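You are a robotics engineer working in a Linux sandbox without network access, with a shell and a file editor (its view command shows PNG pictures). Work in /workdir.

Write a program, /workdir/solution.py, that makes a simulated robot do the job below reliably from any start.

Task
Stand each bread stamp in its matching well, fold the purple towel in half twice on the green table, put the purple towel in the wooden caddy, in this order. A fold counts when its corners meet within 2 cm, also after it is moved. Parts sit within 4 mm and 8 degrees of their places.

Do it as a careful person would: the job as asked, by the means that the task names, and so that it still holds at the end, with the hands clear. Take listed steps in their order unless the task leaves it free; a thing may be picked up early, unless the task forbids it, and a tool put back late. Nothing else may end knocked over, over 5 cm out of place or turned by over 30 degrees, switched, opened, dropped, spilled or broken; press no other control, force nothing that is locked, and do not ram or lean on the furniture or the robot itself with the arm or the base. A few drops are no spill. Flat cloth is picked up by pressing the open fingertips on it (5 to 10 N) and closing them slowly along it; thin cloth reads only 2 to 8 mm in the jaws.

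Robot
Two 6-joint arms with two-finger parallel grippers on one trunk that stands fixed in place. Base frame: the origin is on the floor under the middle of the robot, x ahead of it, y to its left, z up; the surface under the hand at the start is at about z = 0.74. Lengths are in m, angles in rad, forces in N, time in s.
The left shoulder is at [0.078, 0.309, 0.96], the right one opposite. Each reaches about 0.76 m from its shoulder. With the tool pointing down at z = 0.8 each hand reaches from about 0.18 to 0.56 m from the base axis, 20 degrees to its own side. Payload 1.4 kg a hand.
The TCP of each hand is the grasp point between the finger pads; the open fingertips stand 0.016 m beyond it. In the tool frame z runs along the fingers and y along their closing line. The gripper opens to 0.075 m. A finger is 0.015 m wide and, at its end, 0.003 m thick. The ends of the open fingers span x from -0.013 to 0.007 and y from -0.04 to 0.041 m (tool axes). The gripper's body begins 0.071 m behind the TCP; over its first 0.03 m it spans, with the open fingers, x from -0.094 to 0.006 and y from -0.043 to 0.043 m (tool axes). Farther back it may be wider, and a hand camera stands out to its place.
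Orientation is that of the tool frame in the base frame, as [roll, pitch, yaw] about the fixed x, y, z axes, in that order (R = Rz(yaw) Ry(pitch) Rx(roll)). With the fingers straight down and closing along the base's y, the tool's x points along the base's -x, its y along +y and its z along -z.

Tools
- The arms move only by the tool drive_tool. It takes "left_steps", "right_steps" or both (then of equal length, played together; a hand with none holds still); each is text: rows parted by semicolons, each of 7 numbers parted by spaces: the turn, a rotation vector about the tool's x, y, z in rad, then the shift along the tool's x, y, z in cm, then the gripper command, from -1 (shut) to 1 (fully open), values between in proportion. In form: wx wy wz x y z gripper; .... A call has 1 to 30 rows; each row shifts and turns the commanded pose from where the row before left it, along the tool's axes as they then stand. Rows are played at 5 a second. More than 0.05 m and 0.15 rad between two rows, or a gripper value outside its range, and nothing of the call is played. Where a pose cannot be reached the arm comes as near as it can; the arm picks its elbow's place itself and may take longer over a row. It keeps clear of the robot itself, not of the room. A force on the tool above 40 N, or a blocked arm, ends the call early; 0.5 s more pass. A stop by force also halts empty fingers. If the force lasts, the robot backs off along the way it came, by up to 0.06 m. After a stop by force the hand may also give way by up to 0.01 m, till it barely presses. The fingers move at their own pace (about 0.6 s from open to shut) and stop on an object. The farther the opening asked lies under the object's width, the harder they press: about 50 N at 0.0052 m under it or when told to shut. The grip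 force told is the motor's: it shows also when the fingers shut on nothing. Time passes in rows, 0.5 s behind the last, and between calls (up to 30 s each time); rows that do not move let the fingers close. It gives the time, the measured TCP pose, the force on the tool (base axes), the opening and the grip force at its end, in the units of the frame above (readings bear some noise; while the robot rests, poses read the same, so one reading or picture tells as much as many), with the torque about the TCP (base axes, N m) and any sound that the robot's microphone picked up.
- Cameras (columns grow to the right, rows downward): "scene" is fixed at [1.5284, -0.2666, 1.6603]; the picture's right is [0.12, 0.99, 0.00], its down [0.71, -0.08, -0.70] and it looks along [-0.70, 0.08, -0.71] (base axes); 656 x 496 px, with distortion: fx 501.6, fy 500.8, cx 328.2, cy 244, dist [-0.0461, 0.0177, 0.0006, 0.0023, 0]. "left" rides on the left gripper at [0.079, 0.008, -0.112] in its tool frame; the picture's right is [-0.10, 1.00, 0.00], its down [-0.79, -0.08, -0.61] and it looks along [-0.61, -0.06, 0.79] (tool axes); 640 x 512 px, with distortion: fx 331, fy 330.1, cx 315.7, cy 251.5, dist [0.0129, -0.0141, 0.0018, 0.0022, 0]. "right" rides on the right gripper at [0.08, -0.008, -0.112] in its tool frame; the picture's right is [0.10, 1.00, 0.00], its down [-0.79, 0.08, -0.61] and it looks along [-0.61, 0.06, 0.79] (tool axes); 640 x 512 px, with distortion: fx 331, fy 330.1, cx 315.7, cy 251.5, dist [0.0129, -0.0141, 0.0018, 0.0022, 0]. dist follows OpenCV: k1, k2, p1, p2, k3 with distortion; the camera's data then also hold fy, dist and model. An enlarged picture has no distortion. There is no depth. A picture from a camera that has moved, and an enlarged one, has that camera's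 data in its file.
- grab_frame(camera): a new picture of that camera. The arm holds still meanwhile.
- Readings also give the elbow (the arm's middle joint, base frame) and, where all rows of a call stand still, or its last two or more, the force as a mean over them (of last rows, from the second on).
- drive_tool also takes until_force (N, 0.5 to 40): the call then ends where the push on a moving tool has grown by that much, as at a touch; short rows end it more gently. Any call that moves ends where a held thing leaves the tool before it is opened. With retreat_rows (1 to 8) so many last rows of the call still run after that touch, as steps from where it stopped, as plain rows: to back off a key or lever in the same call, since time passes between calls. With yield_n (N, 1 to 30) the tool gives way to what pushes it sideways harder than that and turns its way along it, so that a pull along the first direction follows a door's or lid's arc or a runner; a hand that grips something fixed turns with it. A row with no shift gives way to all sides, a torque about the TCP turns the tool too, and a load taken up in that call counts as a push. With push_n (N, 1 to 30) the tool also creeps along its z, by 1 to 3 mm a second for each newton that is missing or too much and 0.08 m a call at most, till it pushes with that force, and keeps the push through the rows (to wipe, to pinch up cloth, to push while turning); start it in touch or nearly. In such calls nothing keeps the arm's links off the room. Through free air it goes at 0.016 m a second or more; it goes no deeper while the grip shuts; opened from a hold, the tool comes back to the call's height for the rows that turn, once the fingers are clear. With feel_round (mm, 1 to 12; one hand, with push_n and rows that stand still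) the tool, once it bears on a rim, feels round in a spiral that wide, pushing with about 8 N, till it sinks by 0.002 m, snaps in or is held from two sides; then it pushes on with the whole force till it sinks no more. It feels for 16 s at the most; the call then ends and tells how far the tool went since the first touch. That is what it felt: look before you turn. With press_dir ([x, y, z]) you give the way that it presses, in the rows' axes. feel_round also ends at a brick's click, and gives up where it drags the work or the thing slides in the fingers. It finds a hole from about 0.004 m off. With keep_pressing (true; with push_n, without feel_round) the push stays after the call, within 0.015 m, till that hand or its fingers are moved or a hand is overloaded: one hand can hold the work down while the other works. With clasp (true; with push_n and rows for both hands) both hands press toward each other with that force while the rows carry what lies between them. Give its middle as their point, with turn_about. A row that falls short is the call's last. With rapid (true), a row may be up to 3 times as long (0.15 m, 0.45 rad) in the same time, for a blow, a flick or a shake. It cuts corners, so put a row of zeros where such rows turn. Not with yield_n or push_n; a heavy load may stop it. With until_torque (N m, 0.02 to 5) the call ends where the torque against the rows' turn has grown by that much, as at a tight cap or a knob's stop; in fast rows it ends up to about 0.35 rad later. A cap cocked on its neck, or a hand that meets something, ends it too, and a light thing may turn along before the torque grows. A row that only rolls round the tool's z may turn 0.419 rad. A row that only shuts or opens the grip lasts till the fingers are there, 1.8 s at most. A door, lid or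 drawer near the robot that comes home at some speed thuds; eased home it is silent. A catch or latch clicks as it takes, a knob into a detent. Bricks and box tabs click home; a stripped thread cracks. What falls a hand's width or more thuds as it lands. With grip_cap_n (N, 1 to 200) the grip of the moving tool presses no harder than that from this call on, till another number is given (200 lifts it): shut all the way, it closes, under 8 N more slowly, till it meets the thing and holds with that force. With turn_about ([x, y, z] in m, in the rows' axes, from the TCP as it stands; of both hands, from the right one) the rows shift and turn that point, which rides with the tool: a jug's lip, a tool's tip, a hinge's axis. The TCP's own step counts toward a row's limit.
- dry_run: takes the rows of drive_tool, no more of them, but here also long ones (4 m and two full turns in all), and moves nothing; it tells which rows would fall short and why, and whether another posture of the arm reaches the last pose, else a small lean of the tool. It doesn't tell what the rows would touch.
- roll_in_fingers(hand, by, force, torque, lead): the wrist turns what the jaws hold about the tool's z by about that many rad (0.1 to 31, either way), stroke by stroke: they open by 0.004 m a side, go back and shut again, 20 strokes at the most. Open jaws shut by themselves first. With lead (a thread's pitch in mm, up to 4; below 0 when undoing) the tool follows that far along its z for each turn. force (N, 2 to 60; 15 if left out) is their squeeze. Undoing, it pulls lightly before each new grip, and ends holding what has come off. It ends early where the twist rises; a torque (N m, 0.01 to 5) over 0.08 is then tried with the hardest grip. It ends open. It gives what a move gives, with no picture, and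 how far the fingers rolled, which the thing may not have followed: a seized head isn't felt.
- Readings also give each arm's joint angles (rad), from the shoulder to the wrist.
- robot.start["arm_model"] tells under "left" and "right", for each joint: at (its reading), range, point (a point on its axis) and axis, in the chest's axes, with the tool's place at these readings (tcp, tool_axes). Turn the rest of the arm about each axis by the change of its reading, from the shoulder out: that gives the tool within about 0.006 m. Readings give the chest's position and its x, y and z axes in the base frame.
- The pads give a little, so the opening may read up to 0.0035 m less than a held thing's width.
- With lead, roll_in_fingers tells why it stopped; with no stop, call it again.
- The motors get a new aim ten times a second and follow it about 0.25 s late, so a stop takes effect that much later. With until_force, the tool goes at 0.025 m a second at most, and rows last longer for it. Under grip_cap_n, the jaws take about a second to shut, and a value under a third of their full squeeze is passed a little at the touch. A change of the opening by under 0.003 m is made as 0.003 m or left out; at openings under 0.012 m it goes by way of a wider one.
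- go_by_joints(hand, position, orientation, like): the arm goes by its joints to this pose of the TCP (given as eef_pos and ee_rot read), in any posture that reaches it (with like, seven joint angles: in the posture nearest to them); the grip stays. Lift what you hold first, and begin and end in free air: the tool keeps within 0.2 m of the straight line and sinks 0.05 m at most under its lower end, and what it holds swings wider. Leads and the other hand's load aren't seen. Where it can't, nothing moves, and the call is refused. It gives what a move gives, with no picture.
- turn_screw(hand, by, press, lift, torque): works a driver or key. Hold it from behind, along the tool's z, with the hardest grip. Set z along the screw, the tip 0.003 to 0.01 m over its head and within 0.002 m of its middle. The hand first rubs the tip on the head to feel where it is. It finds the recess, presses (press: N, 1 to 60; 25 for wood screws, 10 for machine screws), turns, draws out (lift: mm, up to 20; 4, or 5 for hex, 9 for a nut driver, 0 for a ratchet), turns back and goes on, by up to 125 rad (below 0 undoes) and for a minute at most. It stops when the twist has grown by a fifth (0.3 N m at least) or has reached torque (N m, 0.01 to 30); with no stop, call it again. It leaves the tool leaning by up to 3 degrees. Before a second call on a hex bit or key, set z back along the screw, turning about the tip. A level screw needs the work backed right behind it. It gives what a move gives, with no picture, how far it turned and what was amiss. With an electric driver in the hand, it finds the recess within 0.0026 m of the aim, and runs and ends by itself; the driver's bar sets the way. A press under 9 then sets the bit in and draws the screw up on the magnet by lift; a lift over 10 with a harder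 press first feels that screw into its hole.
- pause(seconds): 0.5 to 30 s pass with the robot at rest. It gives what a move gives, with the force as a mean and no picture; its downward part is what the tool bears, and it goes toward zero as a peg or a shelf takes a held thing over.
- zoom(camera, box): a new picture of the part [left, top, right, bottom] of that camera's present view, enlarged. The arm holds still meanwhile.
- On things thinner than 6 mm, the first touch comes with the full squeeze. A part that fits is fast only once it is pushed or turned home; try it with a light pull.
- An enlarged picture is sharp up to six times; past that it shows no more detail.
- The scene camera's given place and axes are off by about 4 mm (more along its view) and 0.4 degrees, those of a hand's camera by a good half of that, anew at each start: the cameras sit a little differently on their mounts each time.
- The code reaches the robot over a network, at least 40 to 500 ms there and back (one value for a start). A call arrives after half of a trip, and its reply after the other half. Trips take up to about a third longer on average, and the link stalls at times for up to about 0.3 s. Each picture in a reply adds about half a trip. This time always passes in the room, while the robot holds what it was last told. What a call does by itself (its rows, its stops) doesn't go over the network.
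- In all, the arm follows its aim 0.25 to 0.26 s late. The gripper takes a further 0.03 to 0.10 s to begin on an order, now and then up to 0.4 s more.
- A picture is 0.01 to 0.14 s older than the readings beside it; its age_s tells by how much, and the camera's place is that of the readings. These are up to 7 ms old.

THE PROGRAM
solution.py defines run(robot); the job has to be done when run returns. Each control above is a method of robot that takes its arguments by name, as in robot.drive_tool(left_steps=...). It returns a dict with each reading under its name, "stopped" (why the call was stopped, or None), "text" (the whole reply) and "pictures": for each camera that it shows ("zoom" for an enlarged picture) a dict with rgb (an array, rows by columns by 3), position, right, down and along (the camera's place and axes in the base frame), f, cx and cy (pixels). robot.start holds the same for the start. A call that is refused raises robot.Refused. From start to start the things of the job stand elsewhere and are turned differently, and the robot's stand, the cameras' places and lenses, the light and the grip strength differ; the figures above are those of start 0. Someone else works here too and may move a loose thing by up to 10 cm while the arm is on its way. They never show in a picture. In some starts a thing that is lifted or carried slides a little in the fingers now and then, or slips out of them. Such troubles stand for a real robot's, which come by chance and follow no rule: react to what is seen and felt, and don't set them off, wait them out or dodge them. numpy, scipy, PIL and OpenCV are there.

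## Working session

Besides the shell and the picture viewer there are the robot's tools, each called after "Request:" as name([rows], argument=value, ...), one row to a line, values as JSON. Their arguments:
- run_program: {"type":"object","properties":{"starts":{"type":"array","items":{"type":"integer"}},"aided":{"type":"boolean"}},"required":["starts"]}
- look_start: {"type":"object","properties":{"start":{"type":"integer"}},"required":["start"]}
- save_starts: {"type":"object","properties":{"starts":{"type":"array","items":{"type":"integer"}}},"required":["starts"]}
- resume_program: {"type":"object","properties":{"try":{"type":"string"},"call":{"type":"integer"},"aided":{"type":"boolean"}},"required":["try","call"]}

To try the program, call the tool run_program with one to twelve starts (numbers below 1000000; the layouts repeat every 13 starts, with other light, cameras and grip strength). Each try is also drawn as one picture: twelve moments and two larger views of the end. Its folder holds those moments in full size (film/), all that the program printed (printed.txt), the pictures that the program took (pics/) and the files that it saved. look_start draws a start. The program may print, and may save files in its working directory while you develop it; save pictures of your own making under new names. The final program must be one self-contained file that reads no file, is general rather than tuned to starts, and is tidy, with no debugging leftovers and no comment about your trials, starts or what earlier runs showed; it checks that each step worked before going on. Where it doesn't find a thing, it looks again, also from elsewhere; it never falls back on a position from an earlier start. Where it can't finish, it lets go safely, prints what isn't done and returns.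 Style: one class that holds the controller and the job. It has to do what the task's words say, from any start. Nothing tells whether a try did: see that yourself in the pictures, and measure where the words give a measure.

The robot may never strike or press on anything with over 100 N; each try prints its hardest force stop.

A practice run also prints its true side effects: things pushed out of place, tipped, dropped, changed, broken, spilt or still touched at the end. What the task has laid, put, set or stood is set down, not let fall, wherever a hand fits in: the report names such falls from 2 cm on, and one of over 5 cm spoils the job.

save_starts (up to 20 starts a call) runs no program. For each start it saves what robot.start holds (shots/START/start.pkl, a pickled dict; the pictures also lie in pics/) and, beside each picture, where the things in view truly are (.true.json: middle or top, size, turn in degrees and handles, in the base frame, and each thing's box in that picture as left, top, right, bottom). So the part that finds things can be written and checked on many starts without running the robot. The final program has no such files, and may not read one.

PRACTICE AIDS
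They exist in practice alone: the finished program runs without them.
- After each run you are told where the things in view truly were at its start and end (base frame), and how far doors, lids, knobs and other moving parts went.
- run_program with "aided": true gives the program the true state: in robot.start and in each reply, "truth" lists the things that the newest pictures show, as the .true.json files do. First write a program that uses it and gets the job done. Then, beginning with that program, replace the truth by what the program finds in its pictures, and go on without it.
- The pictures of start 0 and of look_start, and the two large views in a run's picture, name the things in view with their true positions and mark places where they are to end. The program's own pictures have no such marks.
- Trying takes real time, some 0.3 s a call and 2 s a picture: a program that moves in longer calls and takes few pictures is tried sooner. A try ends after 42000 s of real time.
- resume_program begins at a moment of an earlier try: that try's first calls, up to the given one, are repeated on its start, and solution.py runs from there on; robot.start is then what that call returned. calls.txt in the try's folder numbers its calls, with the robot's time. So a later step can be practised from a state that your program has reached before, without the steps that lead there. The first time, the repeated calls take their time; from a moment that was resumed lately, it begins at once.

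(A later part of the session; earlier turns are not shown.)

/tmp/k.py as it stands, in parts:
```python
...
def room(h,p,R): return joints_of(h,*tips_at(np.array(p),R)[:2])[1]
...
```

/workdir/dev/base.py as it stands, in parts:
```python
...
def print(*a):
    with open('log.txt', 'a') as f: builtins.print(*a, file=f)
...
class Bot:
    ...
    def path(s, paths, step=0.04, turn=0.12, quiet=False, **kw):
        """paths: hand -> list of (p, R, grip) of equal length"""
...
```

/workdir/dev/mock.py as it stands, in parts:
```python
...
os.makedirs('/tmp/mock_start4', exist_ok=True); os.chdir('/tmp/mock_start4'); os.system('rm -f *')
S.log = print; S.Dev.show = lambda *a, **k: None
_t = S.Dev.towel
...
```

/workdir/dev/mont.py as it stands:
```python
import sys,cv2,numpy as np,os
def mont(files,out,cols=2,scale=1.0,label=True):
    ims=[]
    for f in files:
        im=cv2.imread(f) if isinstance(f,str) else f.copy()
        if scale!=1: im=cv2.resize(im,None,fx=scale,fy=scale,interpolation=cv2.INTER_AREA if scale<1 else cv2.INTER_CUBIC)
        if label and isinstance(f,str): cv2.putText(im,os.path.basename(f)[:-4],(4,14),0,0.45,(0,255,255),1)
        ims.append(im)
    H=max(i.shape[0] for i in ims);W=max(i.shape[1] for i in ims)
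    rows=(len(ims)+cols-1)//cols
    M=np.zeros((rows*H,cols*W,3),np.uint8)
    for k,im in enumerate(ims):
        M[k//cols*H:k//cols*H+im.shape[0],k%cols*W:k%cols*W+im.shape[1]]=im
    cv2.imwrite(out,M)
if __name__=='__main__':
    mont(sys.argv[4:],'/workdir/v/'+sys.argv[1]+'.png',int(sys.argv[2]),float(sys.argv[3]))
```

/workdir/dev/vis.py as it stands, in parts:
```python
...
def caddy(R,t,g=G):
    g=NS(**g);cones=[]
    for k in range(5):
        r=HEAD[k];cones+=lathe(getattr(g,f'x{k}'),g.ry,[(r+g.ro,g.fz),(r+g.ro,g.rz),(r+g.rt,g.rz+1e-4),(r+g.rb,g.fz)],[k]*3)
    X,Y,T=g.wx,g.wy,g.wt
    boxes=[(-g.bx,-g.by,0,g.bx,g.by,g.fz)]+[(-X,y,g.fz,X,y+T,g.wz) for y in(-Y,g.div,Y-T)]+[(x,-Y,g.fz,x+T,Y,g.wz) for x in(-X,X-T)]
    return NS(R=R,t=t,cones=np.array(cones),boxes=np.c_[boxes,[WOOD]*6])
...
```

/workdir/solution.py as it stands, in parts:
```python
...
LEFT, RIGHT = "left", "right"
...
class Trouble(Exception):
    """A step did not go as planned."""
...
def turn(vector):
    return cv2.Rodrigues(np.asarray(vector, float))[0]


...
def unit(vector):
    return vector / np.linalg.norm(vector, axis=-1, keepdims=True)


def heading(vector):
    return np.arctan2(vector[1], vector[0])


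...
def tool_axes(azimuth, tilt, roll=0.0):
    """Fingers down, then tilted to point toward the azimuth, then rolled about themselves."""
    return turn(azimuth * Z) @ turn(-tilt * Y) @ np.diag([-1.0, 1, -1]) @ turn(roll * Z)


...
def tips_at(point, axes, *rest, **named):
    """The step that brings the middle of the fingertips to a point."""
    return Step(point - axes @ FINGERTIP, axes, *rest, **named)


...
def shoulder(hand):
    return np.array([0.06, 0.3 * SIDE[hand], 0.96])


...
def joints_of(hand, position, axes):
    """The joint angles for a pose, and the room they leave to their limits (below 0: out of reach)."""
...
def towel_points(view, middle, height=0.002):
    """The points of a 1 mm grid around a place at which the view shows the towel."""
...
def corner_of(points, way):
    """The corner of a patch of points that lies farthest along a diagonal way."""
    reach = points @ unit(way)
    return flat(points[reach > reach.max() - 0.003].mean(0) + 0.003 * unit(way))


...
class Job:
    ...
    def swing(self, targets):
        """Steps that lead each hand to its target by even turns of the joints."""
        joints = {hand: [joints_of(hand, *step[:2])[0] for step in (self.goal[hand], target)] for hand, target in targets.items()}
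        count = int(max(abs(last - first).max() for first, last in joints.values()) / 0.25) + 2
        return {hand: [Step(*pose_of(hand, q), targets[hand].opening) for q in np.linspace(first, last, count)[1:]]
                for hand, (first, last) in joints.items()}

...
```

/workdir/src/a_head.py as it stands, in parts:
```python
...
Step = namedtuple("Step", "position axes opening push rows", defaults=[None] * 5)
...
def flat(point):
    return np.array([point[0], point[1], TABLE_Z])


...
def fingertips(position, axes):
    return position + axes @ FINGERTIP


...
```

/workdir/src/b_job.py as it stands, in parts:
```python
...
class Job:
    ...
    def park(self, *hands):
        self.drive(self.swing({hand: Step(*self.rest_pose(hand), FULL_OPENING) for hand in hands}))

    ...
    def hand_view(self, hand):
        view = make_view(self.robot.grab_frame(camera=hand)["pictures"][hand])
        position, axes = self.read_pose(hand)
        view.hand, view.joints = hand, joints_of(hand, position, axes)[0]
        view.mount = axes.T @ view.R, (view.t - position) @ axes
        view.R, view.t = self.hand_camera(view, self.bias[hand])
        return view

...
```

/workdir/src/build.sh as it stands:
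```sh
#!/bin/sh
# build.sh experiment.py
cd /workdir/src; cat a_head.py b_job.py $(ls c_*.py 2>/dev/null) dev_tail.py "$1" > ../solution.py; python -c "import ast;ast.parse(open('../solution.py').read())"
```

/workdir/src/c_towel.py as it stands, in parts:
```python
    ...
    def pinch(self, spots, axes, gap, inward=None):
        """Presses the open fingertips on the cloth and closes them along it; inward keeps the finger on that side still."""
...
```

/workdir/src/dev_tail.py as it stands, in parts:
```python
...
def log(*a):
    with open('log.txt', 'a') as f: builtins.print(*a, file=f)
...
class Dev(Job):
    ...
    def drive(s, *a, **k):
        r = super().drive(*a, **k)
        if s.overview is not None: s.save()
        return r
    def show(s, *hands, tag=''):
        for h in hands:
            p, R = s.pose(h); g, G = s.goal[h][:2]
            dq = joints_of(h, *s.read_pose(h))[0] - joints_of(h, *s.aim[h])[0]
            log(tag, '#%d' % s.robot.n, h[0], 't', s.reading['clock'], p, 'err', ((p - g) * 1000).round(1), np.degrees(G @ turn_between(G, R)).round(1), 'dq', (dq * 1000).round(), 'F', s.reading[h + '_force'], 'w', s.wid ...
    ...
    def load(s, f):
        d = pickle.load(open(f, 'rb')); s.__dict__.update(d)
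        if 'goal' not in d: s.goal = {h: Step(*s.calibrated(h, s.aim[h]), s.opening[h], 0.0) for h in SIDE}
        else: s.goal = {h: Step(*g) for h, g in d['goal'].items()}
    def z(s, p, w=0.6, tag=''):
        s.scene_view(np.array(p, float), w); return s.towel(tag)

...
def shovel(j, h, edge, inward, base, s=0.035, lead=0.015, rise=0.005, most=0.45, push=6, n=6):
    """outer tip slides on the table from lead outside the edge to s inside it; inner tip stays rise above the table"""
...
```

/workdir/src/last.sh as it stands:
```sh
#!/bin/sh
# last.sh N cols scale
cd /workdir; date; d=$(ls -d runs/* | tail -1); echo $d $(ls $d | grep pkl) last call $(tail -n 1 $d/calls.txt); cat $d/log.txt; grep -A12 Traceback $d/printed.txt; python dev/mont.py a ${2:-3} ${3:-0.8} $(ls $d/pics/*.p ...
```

```bash
cd /workdir; cat > dev/r5.py <<'E'
import sys; sys.path.insert(0,'/workdir')
from solution import *
def rng(p, f):
    ok=[a for a in np.arange(-0.5,1.5,0.05) if joints_of(LEFT,*tips_at(np.array(p),f(a))[:2])[1]>0.05]
    return '%.2f..%.2f'%(min(ok),max(ok)) if ok else '   none   '
for t in (0,0.2,0.35):
  print('pickup closing y, lean pointing -y, tilt',t)
  for x,y in ((0.40,-0.14),(0.45,-0.14),(0.40,-0.05),(0.36,0.05)):
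    print(x,y,[rng([x,y,0.74+z],lambda a: turn(-a*X)@tool_axes(0,t)) for z in (0,0.06,0.12,0.18,0.22,0.26)])
for az in (-np.pi/2,np.pi/2):
 for t in (0,0.35):
  print('az',az,'tilt',t)
  for x,y in ((0.37,0.06),(0.47,0.06),(0.57,0.06),(0.42,0.2),(0.52,0.2),(0.62,0.2)):
    print(x,y,[rng([x,y,0.74+z],lambda a: turn(-a*Y)@tool_axes(az,t)) for z in (0.02,0.06,0.12,0.18,0.22,0.26)])
E
python dev/r5.py
```

```text
pickup closing y, lean pointing -y, tilt 0
0.4 -0.14 ['0.30..1.45', '0.35..1.45', '0.40..1.45', '0.50..1.45', '0.60..1.45', '0.70..1.45']
0.45 -0.14 ['0.55..1.45', '0.55..1.45', '0.65..1.45', '0.75..1.45', '0.80..1.45', '0.90..1.45']
0.4 -0.05 ['-0.05..1.45', '-0.00..1.45', '0.10..1.45', '0.20..1.45', '0.35..1.45', '0.45..1.45']
0.36 0.05 ['-0.50..1.45', '-0.45..1.45', '-0.30..1.45', '-0.10..1.45', '0.05..1.45', '0.20..1.45']
pickup closing y, lean pointing -y, tilt 0.2
0.4 -0.14 ['0.10..1.45', '0.15..1.45', '0.25..1.45', '0.35..1.45', '0.45..1.45', '0.55..1.45']
0.45 -0.14 ['0.30..1.45', '0.35..1.45', '0.40..1.45', '0.50..1.45', '0.60..1.45', '0.70..1.45']
0.4 -0.05 ['-0.25..1.40', '-0.20..1.45', '-0.10..1.45', '-0.00..1.45', '0.15..1.45', '0.25..1.45']
0.36 0.05 ['-0.50..1.35', '-0.50..1.40', '-0.50..1.45', '-0.30..1.45', '-0.20..1.45', '-0.00..1.45']
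pickup closing y, lean pointing -y, tilt 0.35
0.4 -0.14 ['-0.00..1.45', '0.05..1.45', '0.10..1.45', '0.20..1.45', '0.30..1.45', '0.40..1.45']
0.45 -0.14 ['0.15..1.45', '0.20..1.45', '0.25..1.45', '0.35..1.45', '0.45..1.45', '0.55..1.45']
0.4 -0.05 ['-0.35..1.35', '-0.30..1.40', '-0.25..1.45', '-0.10..1.45', '-0.00..1.45', '0.10..1.45']
0.36 0.05 ['-0.50..1.25', '-0.50..1.30', '-0.50..1.40', '-0.45..1.45', '-0.35..1.45', '-0.20..1.45']
az -1.5707963267948966 tilt 0
0.37 0.06 ['-0.45..1.35', '-0.40..1.40', '-0.25..1.45', '-0.10..1.45', '0.05..1.45', '0.15..1.45']
0.47 0.06 ['-0.10..1.40', '-0.10..1.45', '-0.00..1.45', '0.10..1.45', '0.20..1.45', '0.35..1.45']
0.57 0.06 ['0.25..1.45', '0.30..1.45', '0.35..1.45', '0.45..1.45', '0.50..1.45', '0.60..1.45']
0.42 0.2 ['-0.45..1.10', '-0.40..1.15', '-0.30..1.30', '-0.15..1.40', '-0.05..1.45', '0.10..1.45']
0.52 0.2 ['-0.15..1.25', '-0.15..1.30', '-0.05..1.40', '0.05..1.45', '0.15..1.45', '0.25..1.45']
0.62 0.2 ['0.20..1.45', '0.25..1.45', '0.30..1.45', '0.40..1.45', '0.45..1.45', '0.55..1.45']
az -1.5707963267948966 tilt 0.35
0.37 0.06 ['-0.50..1.10', '-0.50..1.20', '-0.50..1.30', '-0.35..1.45', '-0.20..1.45', '-0.10..1.45']
0.47 0.06 ['-0.30..1.20', '-0.30..1.30', '-0.20..1.40', '-0.10..1.45', '-0.00..1.45', '0.10..1.45']
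0.57 0.06 ['0.10..1.40', '0.10..1.45', '0.20..1.45', '0.25..1.45', '0.35..1.45', '0.45..1.45']
0.42 0.2 ['-0.50..0.95', '-0.45..1.05', '-0.35..1.20', '-0.20..1.35', '-0.10..1.45', '-0.00..1.45']
0.52 0.2 ['-0.25..1.15', '-0.20..1.20', '-0.10..1.35', '-0.00..1.45', '0.10..1.45', '0.20..1.45']
0.62 0.2 ['0.15..1.40', '0.20..1.40', '0.25..1.45', '0.30..1.45', '0.40..1.45', '0.45..1.45']
az 1.5707963267948966 tilt 0
0.37 0.06 ['-0.50..-0.50', '-0.50..-0.50', '1.30..1.35', '1.30..1.45', '1.30..1.45', '1.30..1.45']
0.47 0.06 ['-0.25..1.25', '-0.20..1.30', '0.95..1.40', '0.95..1.45', '0.95..1.45', '0.95..1.45']
0.57 0.06 ['0.10..1.40', '0.15..1.45', '0.20..1.45', '0.30..1.45', '0.35..1.45', '0.45..1.45']
0.42 0.2 ['-0.50..1.00', '-0.45..1.05', '-0.30..1.20', '-0.15..1.35', '-0.05..1.45', '0.05..1.45']
0.52 0.2 ['-0.20..1.15', '-0.20..1.25', '-0.10..1.35', '0.05..1.45', '0.10..1.45', '0.20..1.45']
0.62 0.2 ['0.15..1.40', '0.20..1.45', '0.25..1.45', '0.30..1.45', '0.40..1.45', '0.45..1.45']
az 1.5707963267948966 tilt 0.35
0.37 0.06 ['   none   ', '   none   ', '   none   ', '   none   ', '   none   ', '   none   ']
0.47 0.06 ['1.35..1.45', '1.35..1.45', '1.35..1.45', '1.35..1.45', '1.35..1.45', '1.35..1.45']
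0.57 0.06 ['1.15..1.45', '1.15..1.45', '1.15..1.45', '1.15..1.45', '1.15..1.45', '1.15..1.45']
0.42 0.2 ['-0.40..1.15', '-0.35..1.20', '-0.20..1.30', '-0.05..1.40', '0.05..1.45', '0.20..1.45']
0.52 0.2 ['-0.15..1.25', '-0.10..1.30', '-0.00..1.40', '0.10..1.45', '0.20..1.45', '0.30..1.45']
0.62 0.2 ['0.25..1.45', '0.25..1.45', '0.30..1.45', '0.40..1.45', '0.45..1.45', '0.55..1.45']
```

```bash
cd /workdir/src; cat > e26.py <<'E'
def run(robot):
    j = Dev(robot); j.load('/workdir/runs/037_start4/004_state.pkl'); t0 = time.time()
    s, gap = 0.05, 0.06; A = j.A; B = flat([0.402, j.edge - s]); M = B + gap / 2 * Y
    j.drive({LEFT: [tips_at(M + 0.025 * Z, A, gap)]})
    j.pinch({LEFT: M}, {LEFT: A}, gap, {LEFT: -Y}); j.show(LEFT); j.hand_view(LEFT)
    cx, cy = j.caddy.t[:2]; y = cy - 0.036
    def at(x, y, z, az):
        for a in sorted(np.arange(-1.2, 1.2, 0.02), key=abs):
            st = tips_at(flat([x, y]) + z * Z, turn(az * Z) @ turn(a * X) @ A, push=0)
            if j.room(LEFT, *st[:2]) > 0.06: log('lean', a); return st
    j.drive({LEFT: [at(B[0], B[1], 0.02, 0)._replace(rows=2), at(B[0], B[1] - 0.01, 0.12, 0), at(B[0] - 0.02, B[1] + 0.04, 0.22, -0.2)]}, pace=0.03)
    j.z([0.39, -0.13, 0.85], 0.5, 'hang'); j.show(LEFT)
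    j.drive({LEFT: [at(cx - 0.09, y - 0.13, 0.25, -0.8), at(cx - 0.09, y, 0.25, -np.pi / 2)]}, pace=0.03); j.z([cx - 0.05, y, 0.85], 0.5, 'over'); j.show(LEFT)
    j.drive({LEFT: [at(cx - 0.09, y, 0.19, -np.pi / 2), at(cx - 0.03, y, 0.13, -np.pi / 2)]}, pace=0.025); j.z([cx, y, 0.8], 0.42, 'half')
    j.drive({LEFT: [at(cx + 0.03, y, 0.06, -np.pi / 2), at(cx + 0.065, y, 0.018, -np.pi / 2)]}, pace=0.025); j.z([cx, y, 0.76], 0.42, 'down')
    j.drive({LEFT: [at(cx + 0.08, y, 0.02, -np.pi / 2)._replace(opening=0.04, rows=3), Step(rows=1), at(cx + 0.085, y, 0.13, -np.pi / 2)]}); j.park(LEFT); j.z([cx, y, 0.76], 0.42, 'open')
    log('real', time.time() - t0)
E
./build.sh e26.py; cd ..; python dev/mock.py runs/037_start4/004_state.pkl runs/037_start4/pics/072_zoom.png runs/037_start4/pics/074_left.png | grep -v TEXT | tail -13
```

```text
lean -0.05999999999999894
lean -0.19999999999999907
lean -0.13999999999999901
lean 1.1102230246251565e-15
lean 1.1102230246251565e-15
lean 1.1102230246251565e-15
lean 1.1102230246251565e-15
lean 1.1102230246251565e-15
lean 1.1102230246251565e-15
lean 1.1102230246251565e-15
lean 0.040000000000001146
real 0.37998080253601074
mock time 19.200000000000003
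```

Request:
resume_program(try="037_start4", call=55, aided=true)

```text
start 4: the program ran to its end; ended at 132 s after 14 calls; force stops 0; side effects: none; picture: runs/038_start4/film.png
truly, at the start (base frame, m): wooden caddy middle [0.47, 0.19, 0.755], turned 90.0 degrees; smallest bread stamp middle [0.479, 0.393, 0.796], turned 92.0 degrees; small bread stamp middle [0.612, 0.427, 0.796], turned 101.0 degrees; medium bread stamp middle [0.342, 0.416, 0.796], turned -164.0 degrees; large bread stamp middle [0.418, 0.391, 0.796], turned 92.0 degrees; largest bread stamp middle [0.546, 0.395, 0.796], turned 92.0 degrees; purple towel middle [0.457, -0.304, 0.741], its own corners [[0.643, -0.087, 0.741], [0.329, -0.055, 0.742], [0.278, -0.513, 0.741], [0.593, -0.546, 0.74]], 100% lying open; green table top [0.67, 0.07, 0.74], turned 90.0 degrees; wooden caddy top [0.47, 0.154, 0.748], turned 90.0 degrees; stamp board middle [0.482, 0.393, 0.745], turned 92.0 degrees
truly, at the end (base frame, m): wooden caddy middle [0.47, 0.19, 0.755], turned 90.0 degrees; smallest bread stamp middle [0.479, 0.393, 0.796], turned 92.0 degrees; small bread stamp middle [0.612, 0.427, 0.796], turned 101.0 degrees; medium bread stamp middle [0.342, 0.416, 0.796], turned -164.0 degrees; large bread stamp middle [0.418, 0.391, 0.796], turned 92.0 degrees; largest bread stamp middle [0.546, 0.395, 0.796], turned 92.0 degrees; purple towel middle [0.439, 0.074, 0.756], its own corners [[0.314, -0.025, 0.741], [0.315, -0.022, 0.743], [0.568, 0.205, 0.754], [0.558, 0.224, 0.769]], 35% lying open; green table top [0.67, 0.07, 0.74], turned 90.0 degrees; wooden caddy top [0.47, 0.154, 0.748], turned 90.0 degrees; stamp board middle [0.482, 0.393, 0.745],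 turned 92.0 degrees
```

```bash
cd /workdir/src; ./last.sh 6 3 0.8
```

```text
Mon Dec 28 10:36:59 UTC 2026
runs/038_start4 001_state.pkl 002_state.pkl 004_state.pkl 006_state.pkl 008_state.pkl 010_state.pkl 012_state.pkl 013_state.pkl last call 69 131.8 s zoom
 #2 l t 114.5 [ 0.3957 -0.1403  0.7617] err [ 2.  10.7  9.7] [1.4 0.2 0.2] dq [-11. -75. -26.  14.  25.  -9.] F [-0.9, 2.9, 11.3] w 0.0042 17.3
lean -0.05999999999999894
lean -0.19999999999999907
lean -0.13999999999999901
TOWEL hang #5 [[0.333, -0.086, 0.741], [0.336, -0.093, 0.743], [0.336, -0.08, 0.966], [0.318, -0.116, 0.983]] d01,02,03,12,13,23 [  8. 225. 244. 223. 242.  44.] top 0.989 open 0.17
 #5 l t 117.6 [ 0.3744 -0.1086  0.9673] err [ 0.2 -1.2 -6.6] [0.4 0.1 0.5] dq [  2.   5.  17. -14.   6.  10.] F [1.7, -3.3, -0.3] w 0.0036 14.3
lean 1.1102230246251565e-15
lean 1.1102230246251565e-15
TOWEL over #7 [[0.314, -0.031, 0.741], [0.314, -0.029, 0.743], [0.398, 0.201, 0.999], [0.35, 0.197, 1.018]] d01,02,03,12,13,23 [  3. 357. 361. 354. 358.  52.] top 1.033 open 0.23
 #7 l t 120.6 [0.3879 0.1591 1.0023] err [ 1.5 -0.7 -1.7] [0.3 0.1 0.5] dq [ 2.  8. -4. -4.  5. 11.] F [-0.6, -0.4, -0.8] w 0.0036 13.8
lean 1.1102230246251565e-15
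lean 1.1102230246251565e-15
TOWEL half #9 [[0.314, -0.031, 0.741], [0.314, -0.029, 0.743], [0.458, 0.2, 0.892], [0.423, 0.215, 0.906]] d01,02,03,12,13,23 [  3. 311. 316. 309. 313.  41.] top 0.914 open 0.28
lean 1.1102230246251565e-15
lean 1.1102230246251565e-15
TOWEL down #11 [[0.314, -0.025, 0.741], [0.315, -0.022, 0.743], [0.557, 0.198, 0.779], [0.537, 0.216, 0.795]] d01,02,03,12,13,23 [  4. 332. 333. 329. 330.  31.] top 0.796 open 0.33
lean 1.1102230246251565e-15
lean 0.040000000000001146
TOWEL open #14 [[0.314, -0.025, 0.741], [0.315, -0.022, 0.743], [0.568, 0.205, 0.754], [0.558, 0.224, 0.769]] d01,02,03,12,13,23 [  4. 343. 350. 340. 347.  26.] top 0.782 open 0.35
real 233.55340838432312
```

View /workdir/v/a.png

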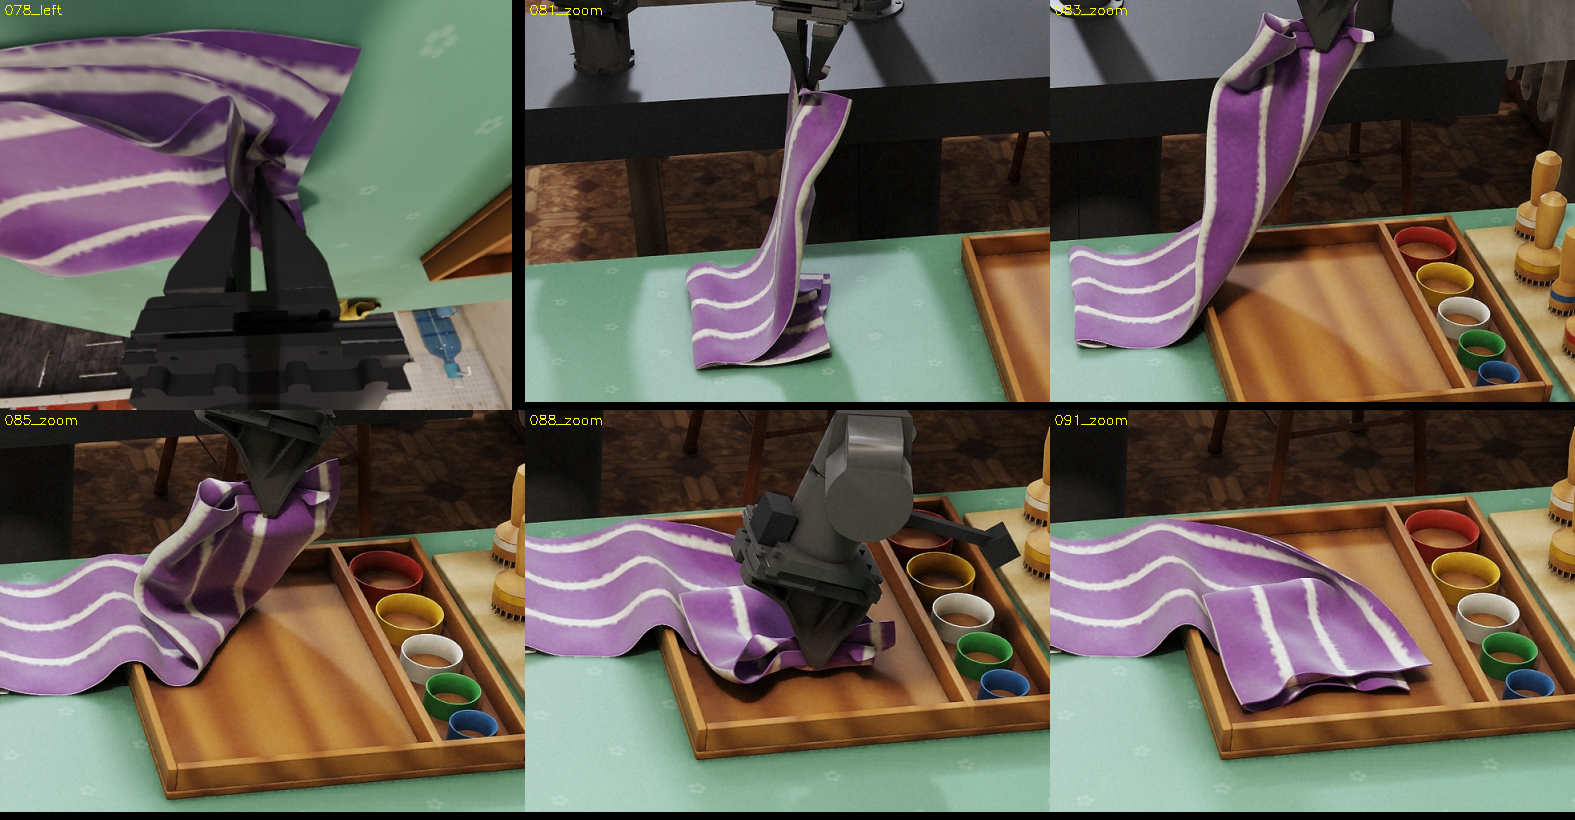

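```bash
cd /workdir/src; cat > e27.py <<'E'
def run(robot):
    j = Dev(robot); j.load('/workdir/runs/037_start4/004_state.pkl'); t0 = time.time()
    edge = flat([0.402, j.edge]); A = tool_axes(0, 0.25)
    last = shovel(j, LEFT, edge, -Y, A, s=0.048, lead=0.014, rise=0.006, most=0.5, push=7, n=7); j.show(LEFT); j.hand_view(LEFT)
    j.z([0.39, -0.14, 0.76], 0.3, 'grip')
    B = edge - 0.048 * Y
    j.drive({LEFT: [tips_at(B + 0.02 * Z, last.axes, push=0, rows=2), tips_at(B + 0.09 * Z, last.axes)]}, pace=0.03); j.show(LEFT)
    j.z([0.39, -0.14, 0.78], 0.3, 'lift'); j.hand_view(LEFT)
    log('real', time.time() - t0)
E
./build.sh e27.py; cd ..; python dev/mock.py runs/037_start4/004_state.pkl runs/037_start4/pics/072_zoom.png runs/037_start4/pics/074_left.png | grep -v TEXT | tail -3
```

```text
real 0.2636435031890869
mock time 5.4
```

Request:
resume_program(try="037_start4", call=55, aided=true)

```text
start 4: the program ran to its end; ended at 117 s after 6 calls; force stops 0; side effects: bc towel is still touched; picture: runs/039_start4/film.png
truly, at the start (base frame, m): wooden caddy middle [0.47, 0.19, 0.755], turned 90.0 degrees; smallest bread stamp middle [0.479, 0.393, 0.796], turned 92.0 degrees; small bread stamp middle [0.612, 0.427, 0.796], turned 101.0 degrees; medium bread stamp middle [0.342, 0.416, 0.796], turned -164.0 degrees; large bread stamp middle [0.418, 0.391, 0.796], turned 92.0 degrees; largest bread stamp middle [0.546, 0.395, 0.796], turned 92.0 degrees; purple towel middle [0.457, -0.304, 0.741], its own corners [[0.643, -0.087, 0.741], [0.329, -0.055, 0.742], [0.278, -0.513, 0.741], [0.593, -0.546, 0.74]], 100% lying open; green table top [0.67, 0.07, 0.74], turned 90.0 degrees; wooden caddy top [0.47, 0.154, 0.748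], turned 90.0 degrees; stamp board middle [0.482, 0.393, 0.745], turned 92.0 degrees
truly, at the end (base frame, m): wooden caddy middle [0.47, 0.19, 0.755], turned 90.0 degrees; smallest bread stamp middle [0.479, 0.393, 0.796], turned 92.0 degrees; small bread stamp middle [0.612, 0.427, 0.796], turned 101.0 degrees; medium bread stamp middle [0.342, 0.416, 0.796], turned -164.0 degrees; large bread stamp middle [0.418, 0.391, 0.796], turned 92.0 degrees; largest bread stamp middle [0.546, 0.395, 0.796], turned 92.0 degrees; purple towel middle [0.405, -0.19, 0.771], its own corners [[0.349, -0.109, 0.827], [0.339, -0.107, 0.825], [0.356, -0.109, 0.838], [0.353, -0.13, 0.86]], 22% lying open; green table top [0.67, 0.07, 0.74], turned 90.0 degrees; wooden caddy top [0.47, 0.154, 0.748], turned 90.0 degrees
```

```bash
cd /workdir/src; ./last.sh 4 2 0.9
```

```text
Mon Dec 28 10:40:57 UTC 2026
runs/039_start4 001_state.pkl 004_state.pkl last call 61 116.8 s grab_frame
 #1 l t 114.1 [ 0.3994 -0.1359  0.7602] err [4.3 2.5 7.3] [ 1.  -0.4  0. ] dq [ -5. -57. -50. -34. -22.   1.] F [0.1, 1.4, 10.9] w 0.0032 57.1
TOWEL grip #3 [[0.36, -0.106, 0.764], [0.35, -0.124, 0.782], [0.362, -0.106, 0.77], [0.354, -0.12, 0.781]] d01,02,03,12,13,23 [27.  6. 23. 25.  6. 20.] top 0.782 open 0.24
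 #4 l t 116.5 [ 0.3976 -0.1375  0.8362] err [ 2.4  4.5 -6.8] [0.7 0.5 0.3] dq [-9. 13. -2.  5.  0. -4.] F [1.0, -0.1, -2.3] w 0.0031 56.8
TOWEL lift #5 [[0.349, -0.109, 0.827], [0.339, -0.107, 0.825], [0.356, -0.109, 0.838], [0.353, -0.13, 0.86]] d01,02,03,12,13,23 [10. 13. 39. 21. 44. 31.] top 0.86 open 0.22
real 72.97690606117249
```

View /workdir/v/a.png

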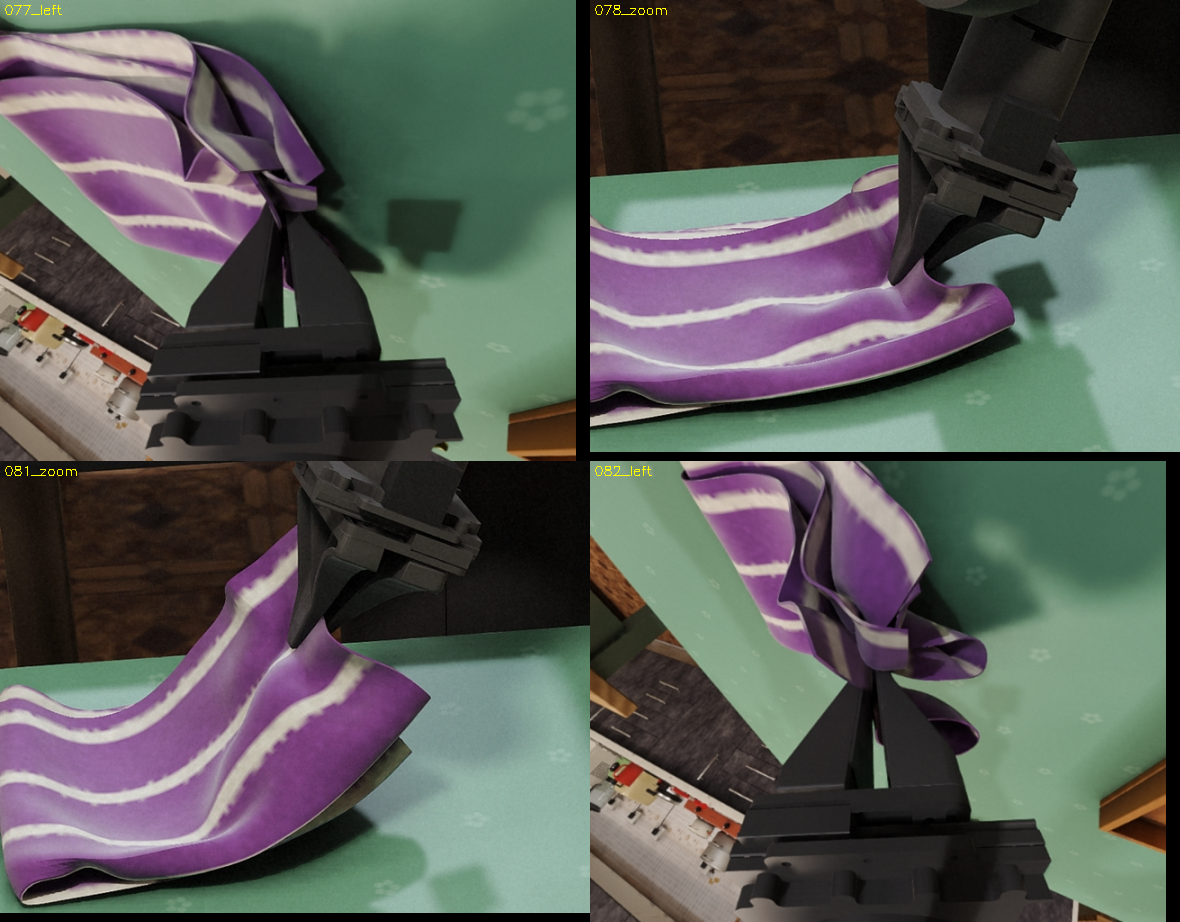

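```bash
cd /workdir/src; cat > e28.py <<'E'
def run(robot):
    j = Dev(robot); j.load('/workdir/runs/039_start4/004_state.pkl'); t0 = time.time()
    B = fingertips(*j.goal[LEFT][:2]); A = tool_axes(0, 0.25)
    cx, cy = j.caddy.t[:2]; y = cy - 0.036
    def at(x, y, z, az, want=-0.5, **k):
        for a in sorted(np.arange(-1.2, 1.2, 0.02), key=lambda a: abs(a - want)):
            st = tips_at(flat([x, y]) + z * Z, turn(az * Z) @ turn(a * X) @ A, push=0, **k)
            if j.room(LEFT, *st[:2]) > 0.06: log('lean', a); return st
    j.drive({LEFT: [at(B[0] - 0.02, B[1] + 0.04, 0.22, -0.2)]}, pace=0.03)
    j.z([0.39, -0.13, 0.85], 0.5, 'hang'); j.show(LEFT)
    j.drive({LEFT: [at(cx - 0.09, y - 0.13, 0.25, -0.8, -0.2), at(cx - 0.10, y, 0.25, -np.pi / 2, 0)]}, pace=0.03); j.z([cx - 0.05, y, 0.85], 0.5, 'over'); j.show(LEFT)
    j.drive({LEFT: [at(cx - 0.09, y, 0.19, -np.pi / 2, 0), at(cx - 0.03, y, 0.13, -np.pi / 2, 0)]}, pace=0.025); j.z([cx, y, 0.8], 0.42, 'half')
    j.drive({LEFT: [at(cx + 0.03, y, 0.06, -np.pi / 2, -0.1), at(cx + 0.07, y, 0.018, -np.pi / 2, -0.3)]}, pace=0.025); j.z([cx, y, 0.76], 0.42, 'down')
    j.drive({LEFT: [at(cx + 0.08, y, 0.022, -np.pi / 2, -0.3, opening=0.035, rows=3), Step(rows=1), at(cx + 0.10, y, 0.05, -np.pi / 2, -0.3, rows=2), at(cx + 0.10, y, 0.13, -np.pi / 2)]}); j.park(LEFT); j.z([cx, y, 0.76], 0.42, 'open')
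    log('real', time.time() - t0)
E
./build.sh e28.py; cd ..; python dev/mock.py runs/039_start4/004_state.pkl runs/037_start4/pics/072_zoom.png runs/037_start4/pics/074_left.png | grep -v TEXT | tail -13
```

```text
lean -0.49999999999999933
lean -0.19999999999999907
lean 1.1102230246251565e-15
lean 1.1102230246251565e-15
lean 1.1102230246251565e-15
lean -0.09999999999999898
lean -0.07999999999999896
lean -0.039999999999998925
lean 0.040000000000001146
lean 0.12000000000000122
real 0.3228731155395508
mock time 14.2
```

Request:
resume_program(try="039_start4", call=61, aided=true)

```text
start 4: the program ran to its end; ended at 134 s after 11 calls; force stops 0; side effects: none; picture: runs/040_start4/film.png
truly, at the start (base frame, m): wooden caddy middle [0.47, 0.19, 0.755], turned 90.0 degrees; smallest bread stamp middle [0.479, 0.393, 0.796], turned 92.0 degrees; small bread stamp middle [0.612, 0.427, 0.796], turned 101.0 degrees; medium bread stamp middle [0.342, 0.416, 0.796], turned -164.0 degrees; large bread stamp middle [0.418, 0.391, 0.796], turned 92.0 degrees; largest bread stamp middle [0.546, 0.395, 0.796], turned 92.0 degrees; purple towel middle [0.457, -0.304, 0.741], its own corners [[0.643, -0.087, 0.741], [0.329, -0.055, 0.742], [0.278, -0.513, 0.741], [0.593, -0.546, 0.74]], 100% lying open; green table top [0.67, 0.07, 0.74], turned 90.0 degrees; wooden caddy top [0.47, 0.154, 0.748], turned 90.0 degrees; stamp board middle [0.482, 0.393, 0.745], turned 92.0 degrees
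truly, at the end (base frame, m): wooden caddy middle [0.47, 0.19, 0.755], turned 90.0 degrees; smallest bread stamp middle [0.479, 0.393, 0.796], turned 92.0 degrees; small bread stamp middle [0.612, 0.427, 0.796], turned 101.0 degrees; medium bread stamp middle [0.342, 0.416, 0.796], turned -164.0 degrees; large bread stamp middle [0.418, 0.391, 0.796], turned 92.0 degrees; largest bread stamp middle [0.546, 0.395, 0.796], turned 92.0 degrees; purple towel middle [0.47, 0.16, 0.758], its own corners [[0.55, 0.167, 0.749], [0.553, 0.185, 0.749], [0.569, 0.202, 0.793], [0.551, 0.211, 0.796]], 24% lying open; green table top [0.67, 0.07, 0.74], turned 90.0 degrees; wooden caddy top [0.47, 0.154, 0.748], turned 90.0 degrees; stamp board middle [0.482, 0.393, 0.745], turned 92.0 degrees
```

```bash
cd /workdir/src; ./last.sh 5 3 0.8
```

```text
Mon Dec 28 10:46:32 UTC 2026
runs/040_start4 001_state.pkl 003_state.pkl 005_state.pkl 007_state.pkl 009_state.pkl 010_state.pkl last call 72 133.6 s zoom
lean -0.49999999999999933
TOWEL hang #2 [[0.384, -0.063, 0.938], [0.367, -0.062, 0.928], [0.338, -0.068, 0.972], [0.332, -0.093, 0.994]] d01,02,03,12,13,23 [20. 57. 82. 53. 81. 34.] top 0.994 open 0.12
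 #2 l t 118.5 [ 0.3777 -0.0998  0.9683] err [ 1.   0.9 -4.6] [1.  0.4 0.7] dq [  1.  13. -10.  11.  13.   8.] F [2.1, -1.9, -0.2] w 0.0031 57.2
lean -0.19999999999999907
lean 1.1102230246251565e-15
TOWEL over #4 [[0.408, 0.142, 0.978], [0.408, 0.161, 0.973], [0.386, 0.197, 1.02], [0.349, 0.196, 1.028]] d01,02,03,12,13,23 [20. 73. 94. 63. 88. 38.] top 1.028 open 0.1
 #4 l t 121.7 [0.3766 0.1567 1.0025] err [ 0.2 -1.6 -2.3] [0.1 0.6 0.5] dq [ 3. 12. -6.  2. -1. 11.] F [3.7, -2.1, 2.0] w 0.0031 57.4
lean 1.1102230246251565e-15
lean 1.1102230246251565e-15
TOWEL half #6 [[0.473, 0.146, 0.857], [0.473, 0.165, 0.853], [0.454, 0.201, 0.904], [0.417, 0.201, 0.912]] d01,02,03,12,13,23 [19. 75. 96. 65. 89. 38.] top 0.912 open 0.16
lean -0.09999999999999898
lean -0.07999999999999896
TOWEL down #8 [[0.549, 0.165, 0.751], [0.553, 0.18, 0.749], [0.559, 0.196, 0.8], [0.532, 0.203, 0.803]] d01,02,03,12,13,23 [16. 59. 67. 54. 62. 28.] top 0.803 open 0.23
lean -0.039999999999998925
lean 0.040000000000001146
lean 0.12000000000000122
TOWEL open #11 [[0.55, 0.167, 0.749], [0.553, 0.185, 0.749], [0.569, 0.202, 0.793], [0.551, 0.211, 0.796]] d01,02,03,12,13,23 [18. 59. 64. 50. 54. 20.] top 0.802 open 0.24
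real 156.93811202049255
```

View /workdir/v/a.png

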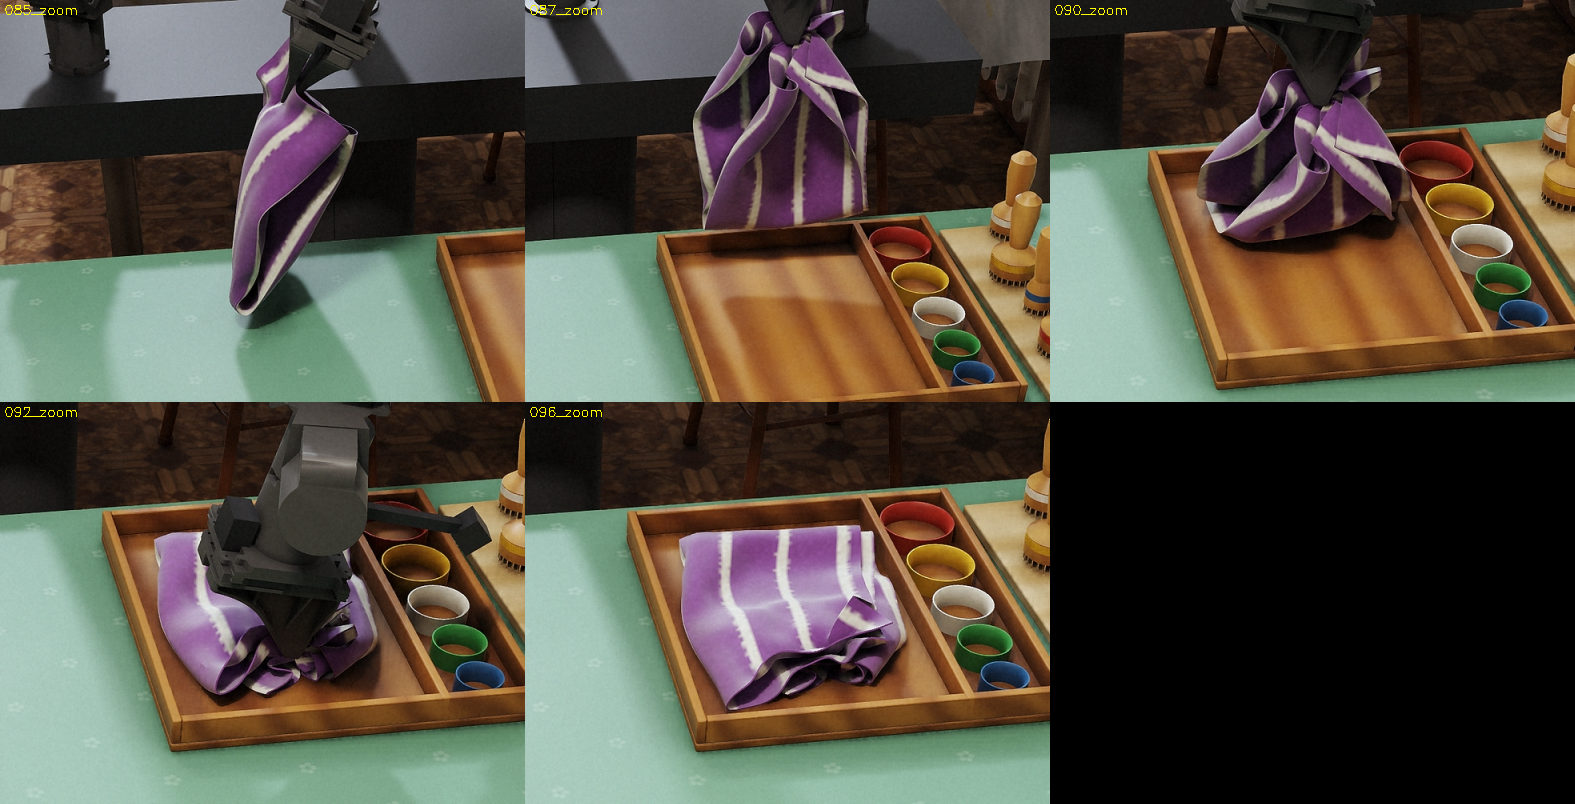

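```bash
cd /workdir/src; cat > e29.py <<'E'
def run(robot):
    j = Dev(robot); j.load('/workdir/runs/037_start4/004_state.pkl'); t0 = time.time()
    D = unit(np.array([0.16, -0.217, 0])); A = tool_axes(heading(D) + np.pi / 2, 0); C = flat([0.334, -0.10])
    j.drive(j.swing({LEFT: tips_at(C + 0.06 * Z, turn(0.2 * np.cross(D, Z)) @ A, 0.055)}))
    Q = towel_points(j.hand_view(LEFT), C, 0.003); Q = Q[np.linalg.norm(Q - C, axis=1) < 0.06]; edge = corner_of(Q, -D); log('corner', edge)
    s = 0.04; last = shovel(j, LEFT, edge, D, A, s=s, lead=0.014, rise=0.007, most=0.6, push=7, n=7); j.show(LEFT); j.hand_view(LEFT)
    B = edge + s * D; cx, cy = j.caddy.t[:2]; mid = flat([cx, cy - 0.04]); E = turn(-np.pi / 2 * Z) @ -D
    def at(p, z, az, want=0.0, **k):
        for a in sorted(np.arange(-1.2, 1.2, 0.02), key=lambda a: abs(a - want)):
            st = tips_at(flat(p) + z * Z, turn(az * Z) @ turn(a * np.cross(D, Z)) @ A, push=0, **k)
            if j.room(LEFT, *st[:2]) > 0.06: log('lean', a); return st
        raise Trouble('no lean %s' % p)
    j.drive({LEFT: [at(B, 0.02, 0, 0.6, rows=2), at(B + 0.01 * D, 0.1, 0, 0.4)]}, pace=0.03); j.z([0.39, -0.16, 0.78], 0.4, 'lift')
    j.drive({LEFT: [at(B + 0.02 * D, 0.2, 0, 0.3), at(B + [0.02, 0.03, 0], 0.29, -0.4), at(mid - 0.135 * E, 0.29, -np.pi / 2)]}, pace=0.03); j.z([cx - 0.08, cy - 0.1, 0.87], 0.5, 'over'); j.show(LEFT)
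    j.drive({LEFT: [at(mid - 0.13 * E, 0.235, -np.pi / 2), at(mid - 0.03 * E, 0.15, -np.pi / 2)]}, pace=0.025); j.z([cx, cy - 0.04, 0.8], 0.42, 'half')
    j.drive({LEFT: [at(mid + 0.05 * E, 0.07, -np.pi / 2, 0.2), at(mid + 0.095 * E, 0.022, -np.pi / 2, 0.3)]}, pace=0.025); j.z([cx, cy - 0.04, 0.76], 0.42, 'down')
    j.drive({LEFT: [at(mid + 0.10 * E, 0.024, -np.pi / 2, 0.3, opening=0.022, rows=3), Step(rows=1), at(mid + 0.125 * E, 0.04, -np.pi / 2, 0.1, rows=2), at(mid + 0.12 * E, 0.15, -np.pi / 2)]}); j.park(LEFT); j.z([cx, cy - 0.04, 0.76], 0.42, 'open')
    log('real', time.time() - t0)
E
./build.sh e29.py; cd ..; sed -i 's/^S.log = print;/S.log = print; S.Dev.hand_view_real = S.Dev.hand_view;/' dev/mock.py; sed 's/Q = towel_points.*/edge = C/' solution.py > /tmp/sol.py; cp solution.py /tmp/keep.py; cp /tmp/sol.py solution.py; python dev/mock.py runs/037_start4/004_state.pkl runs/037_start4/pics/072_zoom.png runs/037_start4/pics/074_left.png | grep -v TEXT | tail -16; cp /tmp/keep.py solution.py
```

```text
lean 0.6000000000000016
lean 0.40000000000000147
lean 0.3000000000000014
lean 0.48000000000000154Traceback (most recent call last):
  File "/workdir/dev/mock.py", line 36, in <module>
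    S.run(m); print('mock time', m.t)
    ~~~~~^^^
  File "/workdir/solution.py", line 792, in run
    j.drive({LEFT: [at(B + 0.02 * D, 0.2, 0, 0.3), at(B + [0.02, 0.03, 0], 0.29, -0.4), at(mid - 0.135 * E, 0.29, -np.pi / 2)]}, pace=0.03); j.z([cx - 0.08, cy - 0.1, 0.87], 0.5, 'over'); j.show(LEFT)
                                                                                        ~~^^^^^^^^^^^^^^^^^^^^^^^^^^^^^^^^^^^
  File "/workdir/solution.py", line 790, in at
    raise Trouble('no lean %s' % p)
solution.Trouble: no lean [0.3677 0.0674 0.74  ]
```

```bash
cd /workdir/src; python - <<'E'
s=open('e29.py').read()
a=s.index("        for a in sorted"); b=s.index("        raise Trouble")
s=s[:a]+"""        for a in np.arange(0, 1.2, 0.02):
            st = tips_at(flat(p) + z * Z, turn(a * np.cross(unit(flat(p) - flat(shoulder(LEFT))), Z)) @ turn(az * Z) @ turn(want * np.cross(D, Z)) @ A, push=0, **k)
            if j.room(LEFT, *st[:2]) > 0.06: log('lean', a); return st
"""+s[b:]
open('e29.py','w').write(s)
E
./build.sh e29.py; cd ..; sed 's/Q = towel_points.*/edge = C/' solution.py > /tmp/sol.py; cp solution.py /tmp/keep.py; cp /tmp/sol.py solution.py; python dev/mock.py runs/037_start4/004_state.pkl runs/037_start4/pics/072_zoom.png runs/037_start4/pics/074_left.png | grep -v TEXT | tail -16; cp /tmp/keep.py solution.py
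```

```text
lean 0.0
lean 0.0
lean 0.0
lean 0.44
lean 0.24
lean 0.08
lean 0.0
lean 0.08
lean 0.24
lean 0.26
lean 0.18
lean 0.22
real 0.4322686195373535
mock time 20.6
```

Request:
resume_program(try="037_start4", call=55, aided=true)

```text
start 4: the program ran to its end; ended at 134 s after 15 calls; force stops 0; side effects: none; picture: runs/041_start4/film.png
truly, at the start (base frame, m): wooden caddy middle [0.47, 0.19, 0.755], turned 90.0 degrees; smallest bread stamp middle [0.479, 0.393, 0.796], turned 92.0 degrees; small bread stamp middle [0.612, 0.427, 0.796], turned 101.0 degrees; medium bread stamp middle [0.342, 0.416, 0.796], turned -164.0 degrees; large bread stamp middle [0.418, 0.391, 0.796], turned 92.0 degrees; largest bread stamp middle [0.546, 0.395, 0.796], turned 92.0 degrees; purple towel middle [0.457, -0.304, 0.741], its own corners [[0.643, -0.087, 0.741], [0.329, -0.055, 0.742], [0.278, -0.513, 0.741], [0.593, -0.546, 0.74]], 100% lying open; green table top [0.67, 0.07, 0.74], turned 90.0 degrees; wooden caddy top [0.47, 0.154, 0.748], turned 90.0 degrees; stamp board middle [0.482, 0.393, 0.745], turned 92.0 degrees
truly, at the end (base frame, m): wooden caddy middle [0.47, 0.19, 0.755], turned 90.0 degrees; smallest bread stamp middle [0.479, 0.393, 0.796], turned 92.0 degrees; small bread stamp middle [0.612, 0.427, 0.796], turned 101.0 degrees; medium bread stamp middle [0.342, 0.416, 0.796], turned -164.0 degrees; large bread stamp middle [0.418, 0.391, 0.796], turned 92.0 degrees; largest bread stamp middle [0.546, 0.395, 0.796], turned 92.0 degrees; purple towel middle [0.441, 0.145, 0.763], its own corners [[0.305, 0.162, 0.771], [0.554, 0.237, 0.759], [0.568, 0.217, 0.764], [0.56, 0.219, 0.761]], 27% lying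 open; green table top [0.67, 0.07, 0.74], turned 90.0 degrees; stamp board middle [0.482, 0.393, 0.745], turned 92.0 degrees
```

```bash
cd /workdir/src; ./last.sh 7 3 0.8
```

```text
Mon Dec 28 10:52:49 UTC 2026
runs/041_start4 001_state.pkl 003_state.pkl 005_state.pkl 007_state.pkl 009_state.pkl 011_state.pkl 013_state.pkl 014_state.pkl last call 70 133.9 s zoom
corner [ 0.3338 -0.1023  0.74  ]
 #3 l t 116.2 [ 0.3466 -0.1253  0.7595] err [-1.1  1.   6.1] [ 0.1  0.5 -0.4] dq [ -3. -62. -28. -74. -38.  11.] F [-0.3, 2.2, 9.6] w 0.0026 57.4
lean 0.0
lean 0.0
TOWEL lift #6 [[0.314, -0.103, 0.741], [0.347, -0.138, 0.843], [0.364, -0.129, 0.839], [0.358, -0.135, 0.836]] d01,02,03,12,13,23 [113. 113. 109.  20.  13.   9.] top 0.844 open 0.25
lean 0.0
lean 0.44
lean 0.24
TOWEL over #8 [[0.289, 0.144, 0.764], [0.353, 0.078, 1.037], [0.364, 0.062, 1.036], [0.359, 0.071, 1.029]] d01,02,03,12,13,23 [288. 294. 284.  19.  12.  12.] top 1.04 open 0.13
 #8 l t 122.6 [0.3631 0.0703 1.0423] err [ 0.1 -1.7 -2.6] [0.1 0.6 0.2] dq [ 1. 13. -9.  5. -4.  6.] F [4.4, -3.6, 2.9] w 0.0026 57.1
lean 0.08
lean 0.0
TOWEL half #10 [[0.289, 0.177, 0.741], [0.443, 0.139, 0.905], [0.454, 0.124, 0.9], [0.447, 0.133, 0.896]] d01,02,03,12,13,23 [228. 235. 226.  19.  12.  12.] top 0.905 open 0.21
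lean 0.08
lean 0.24
TOWEL down #12 [[0.305, 0.162, 0.77], [0.542, 0.216, 0.777], [0.553, 0.2, 0.775], [0.546, 0.208, 0.77]] d01,02,03,12,13,23 [243. 251. 245.  20.  11.  12.] top 0.8 open 0.26
lean 0.26
lean 0.18
lean 0.22
TOWEL open #15 [[0.305, 0.162, 0.771], [0.554, 0.237, 0.759], [0.568, 0.217, 0.764], [0.56, 0.219, 0.761]] d01,02,03,12,13,23 [260. 269. 261.  25.  19.   9.] top 0.799 open 0.27
real 223.39454174041748
```

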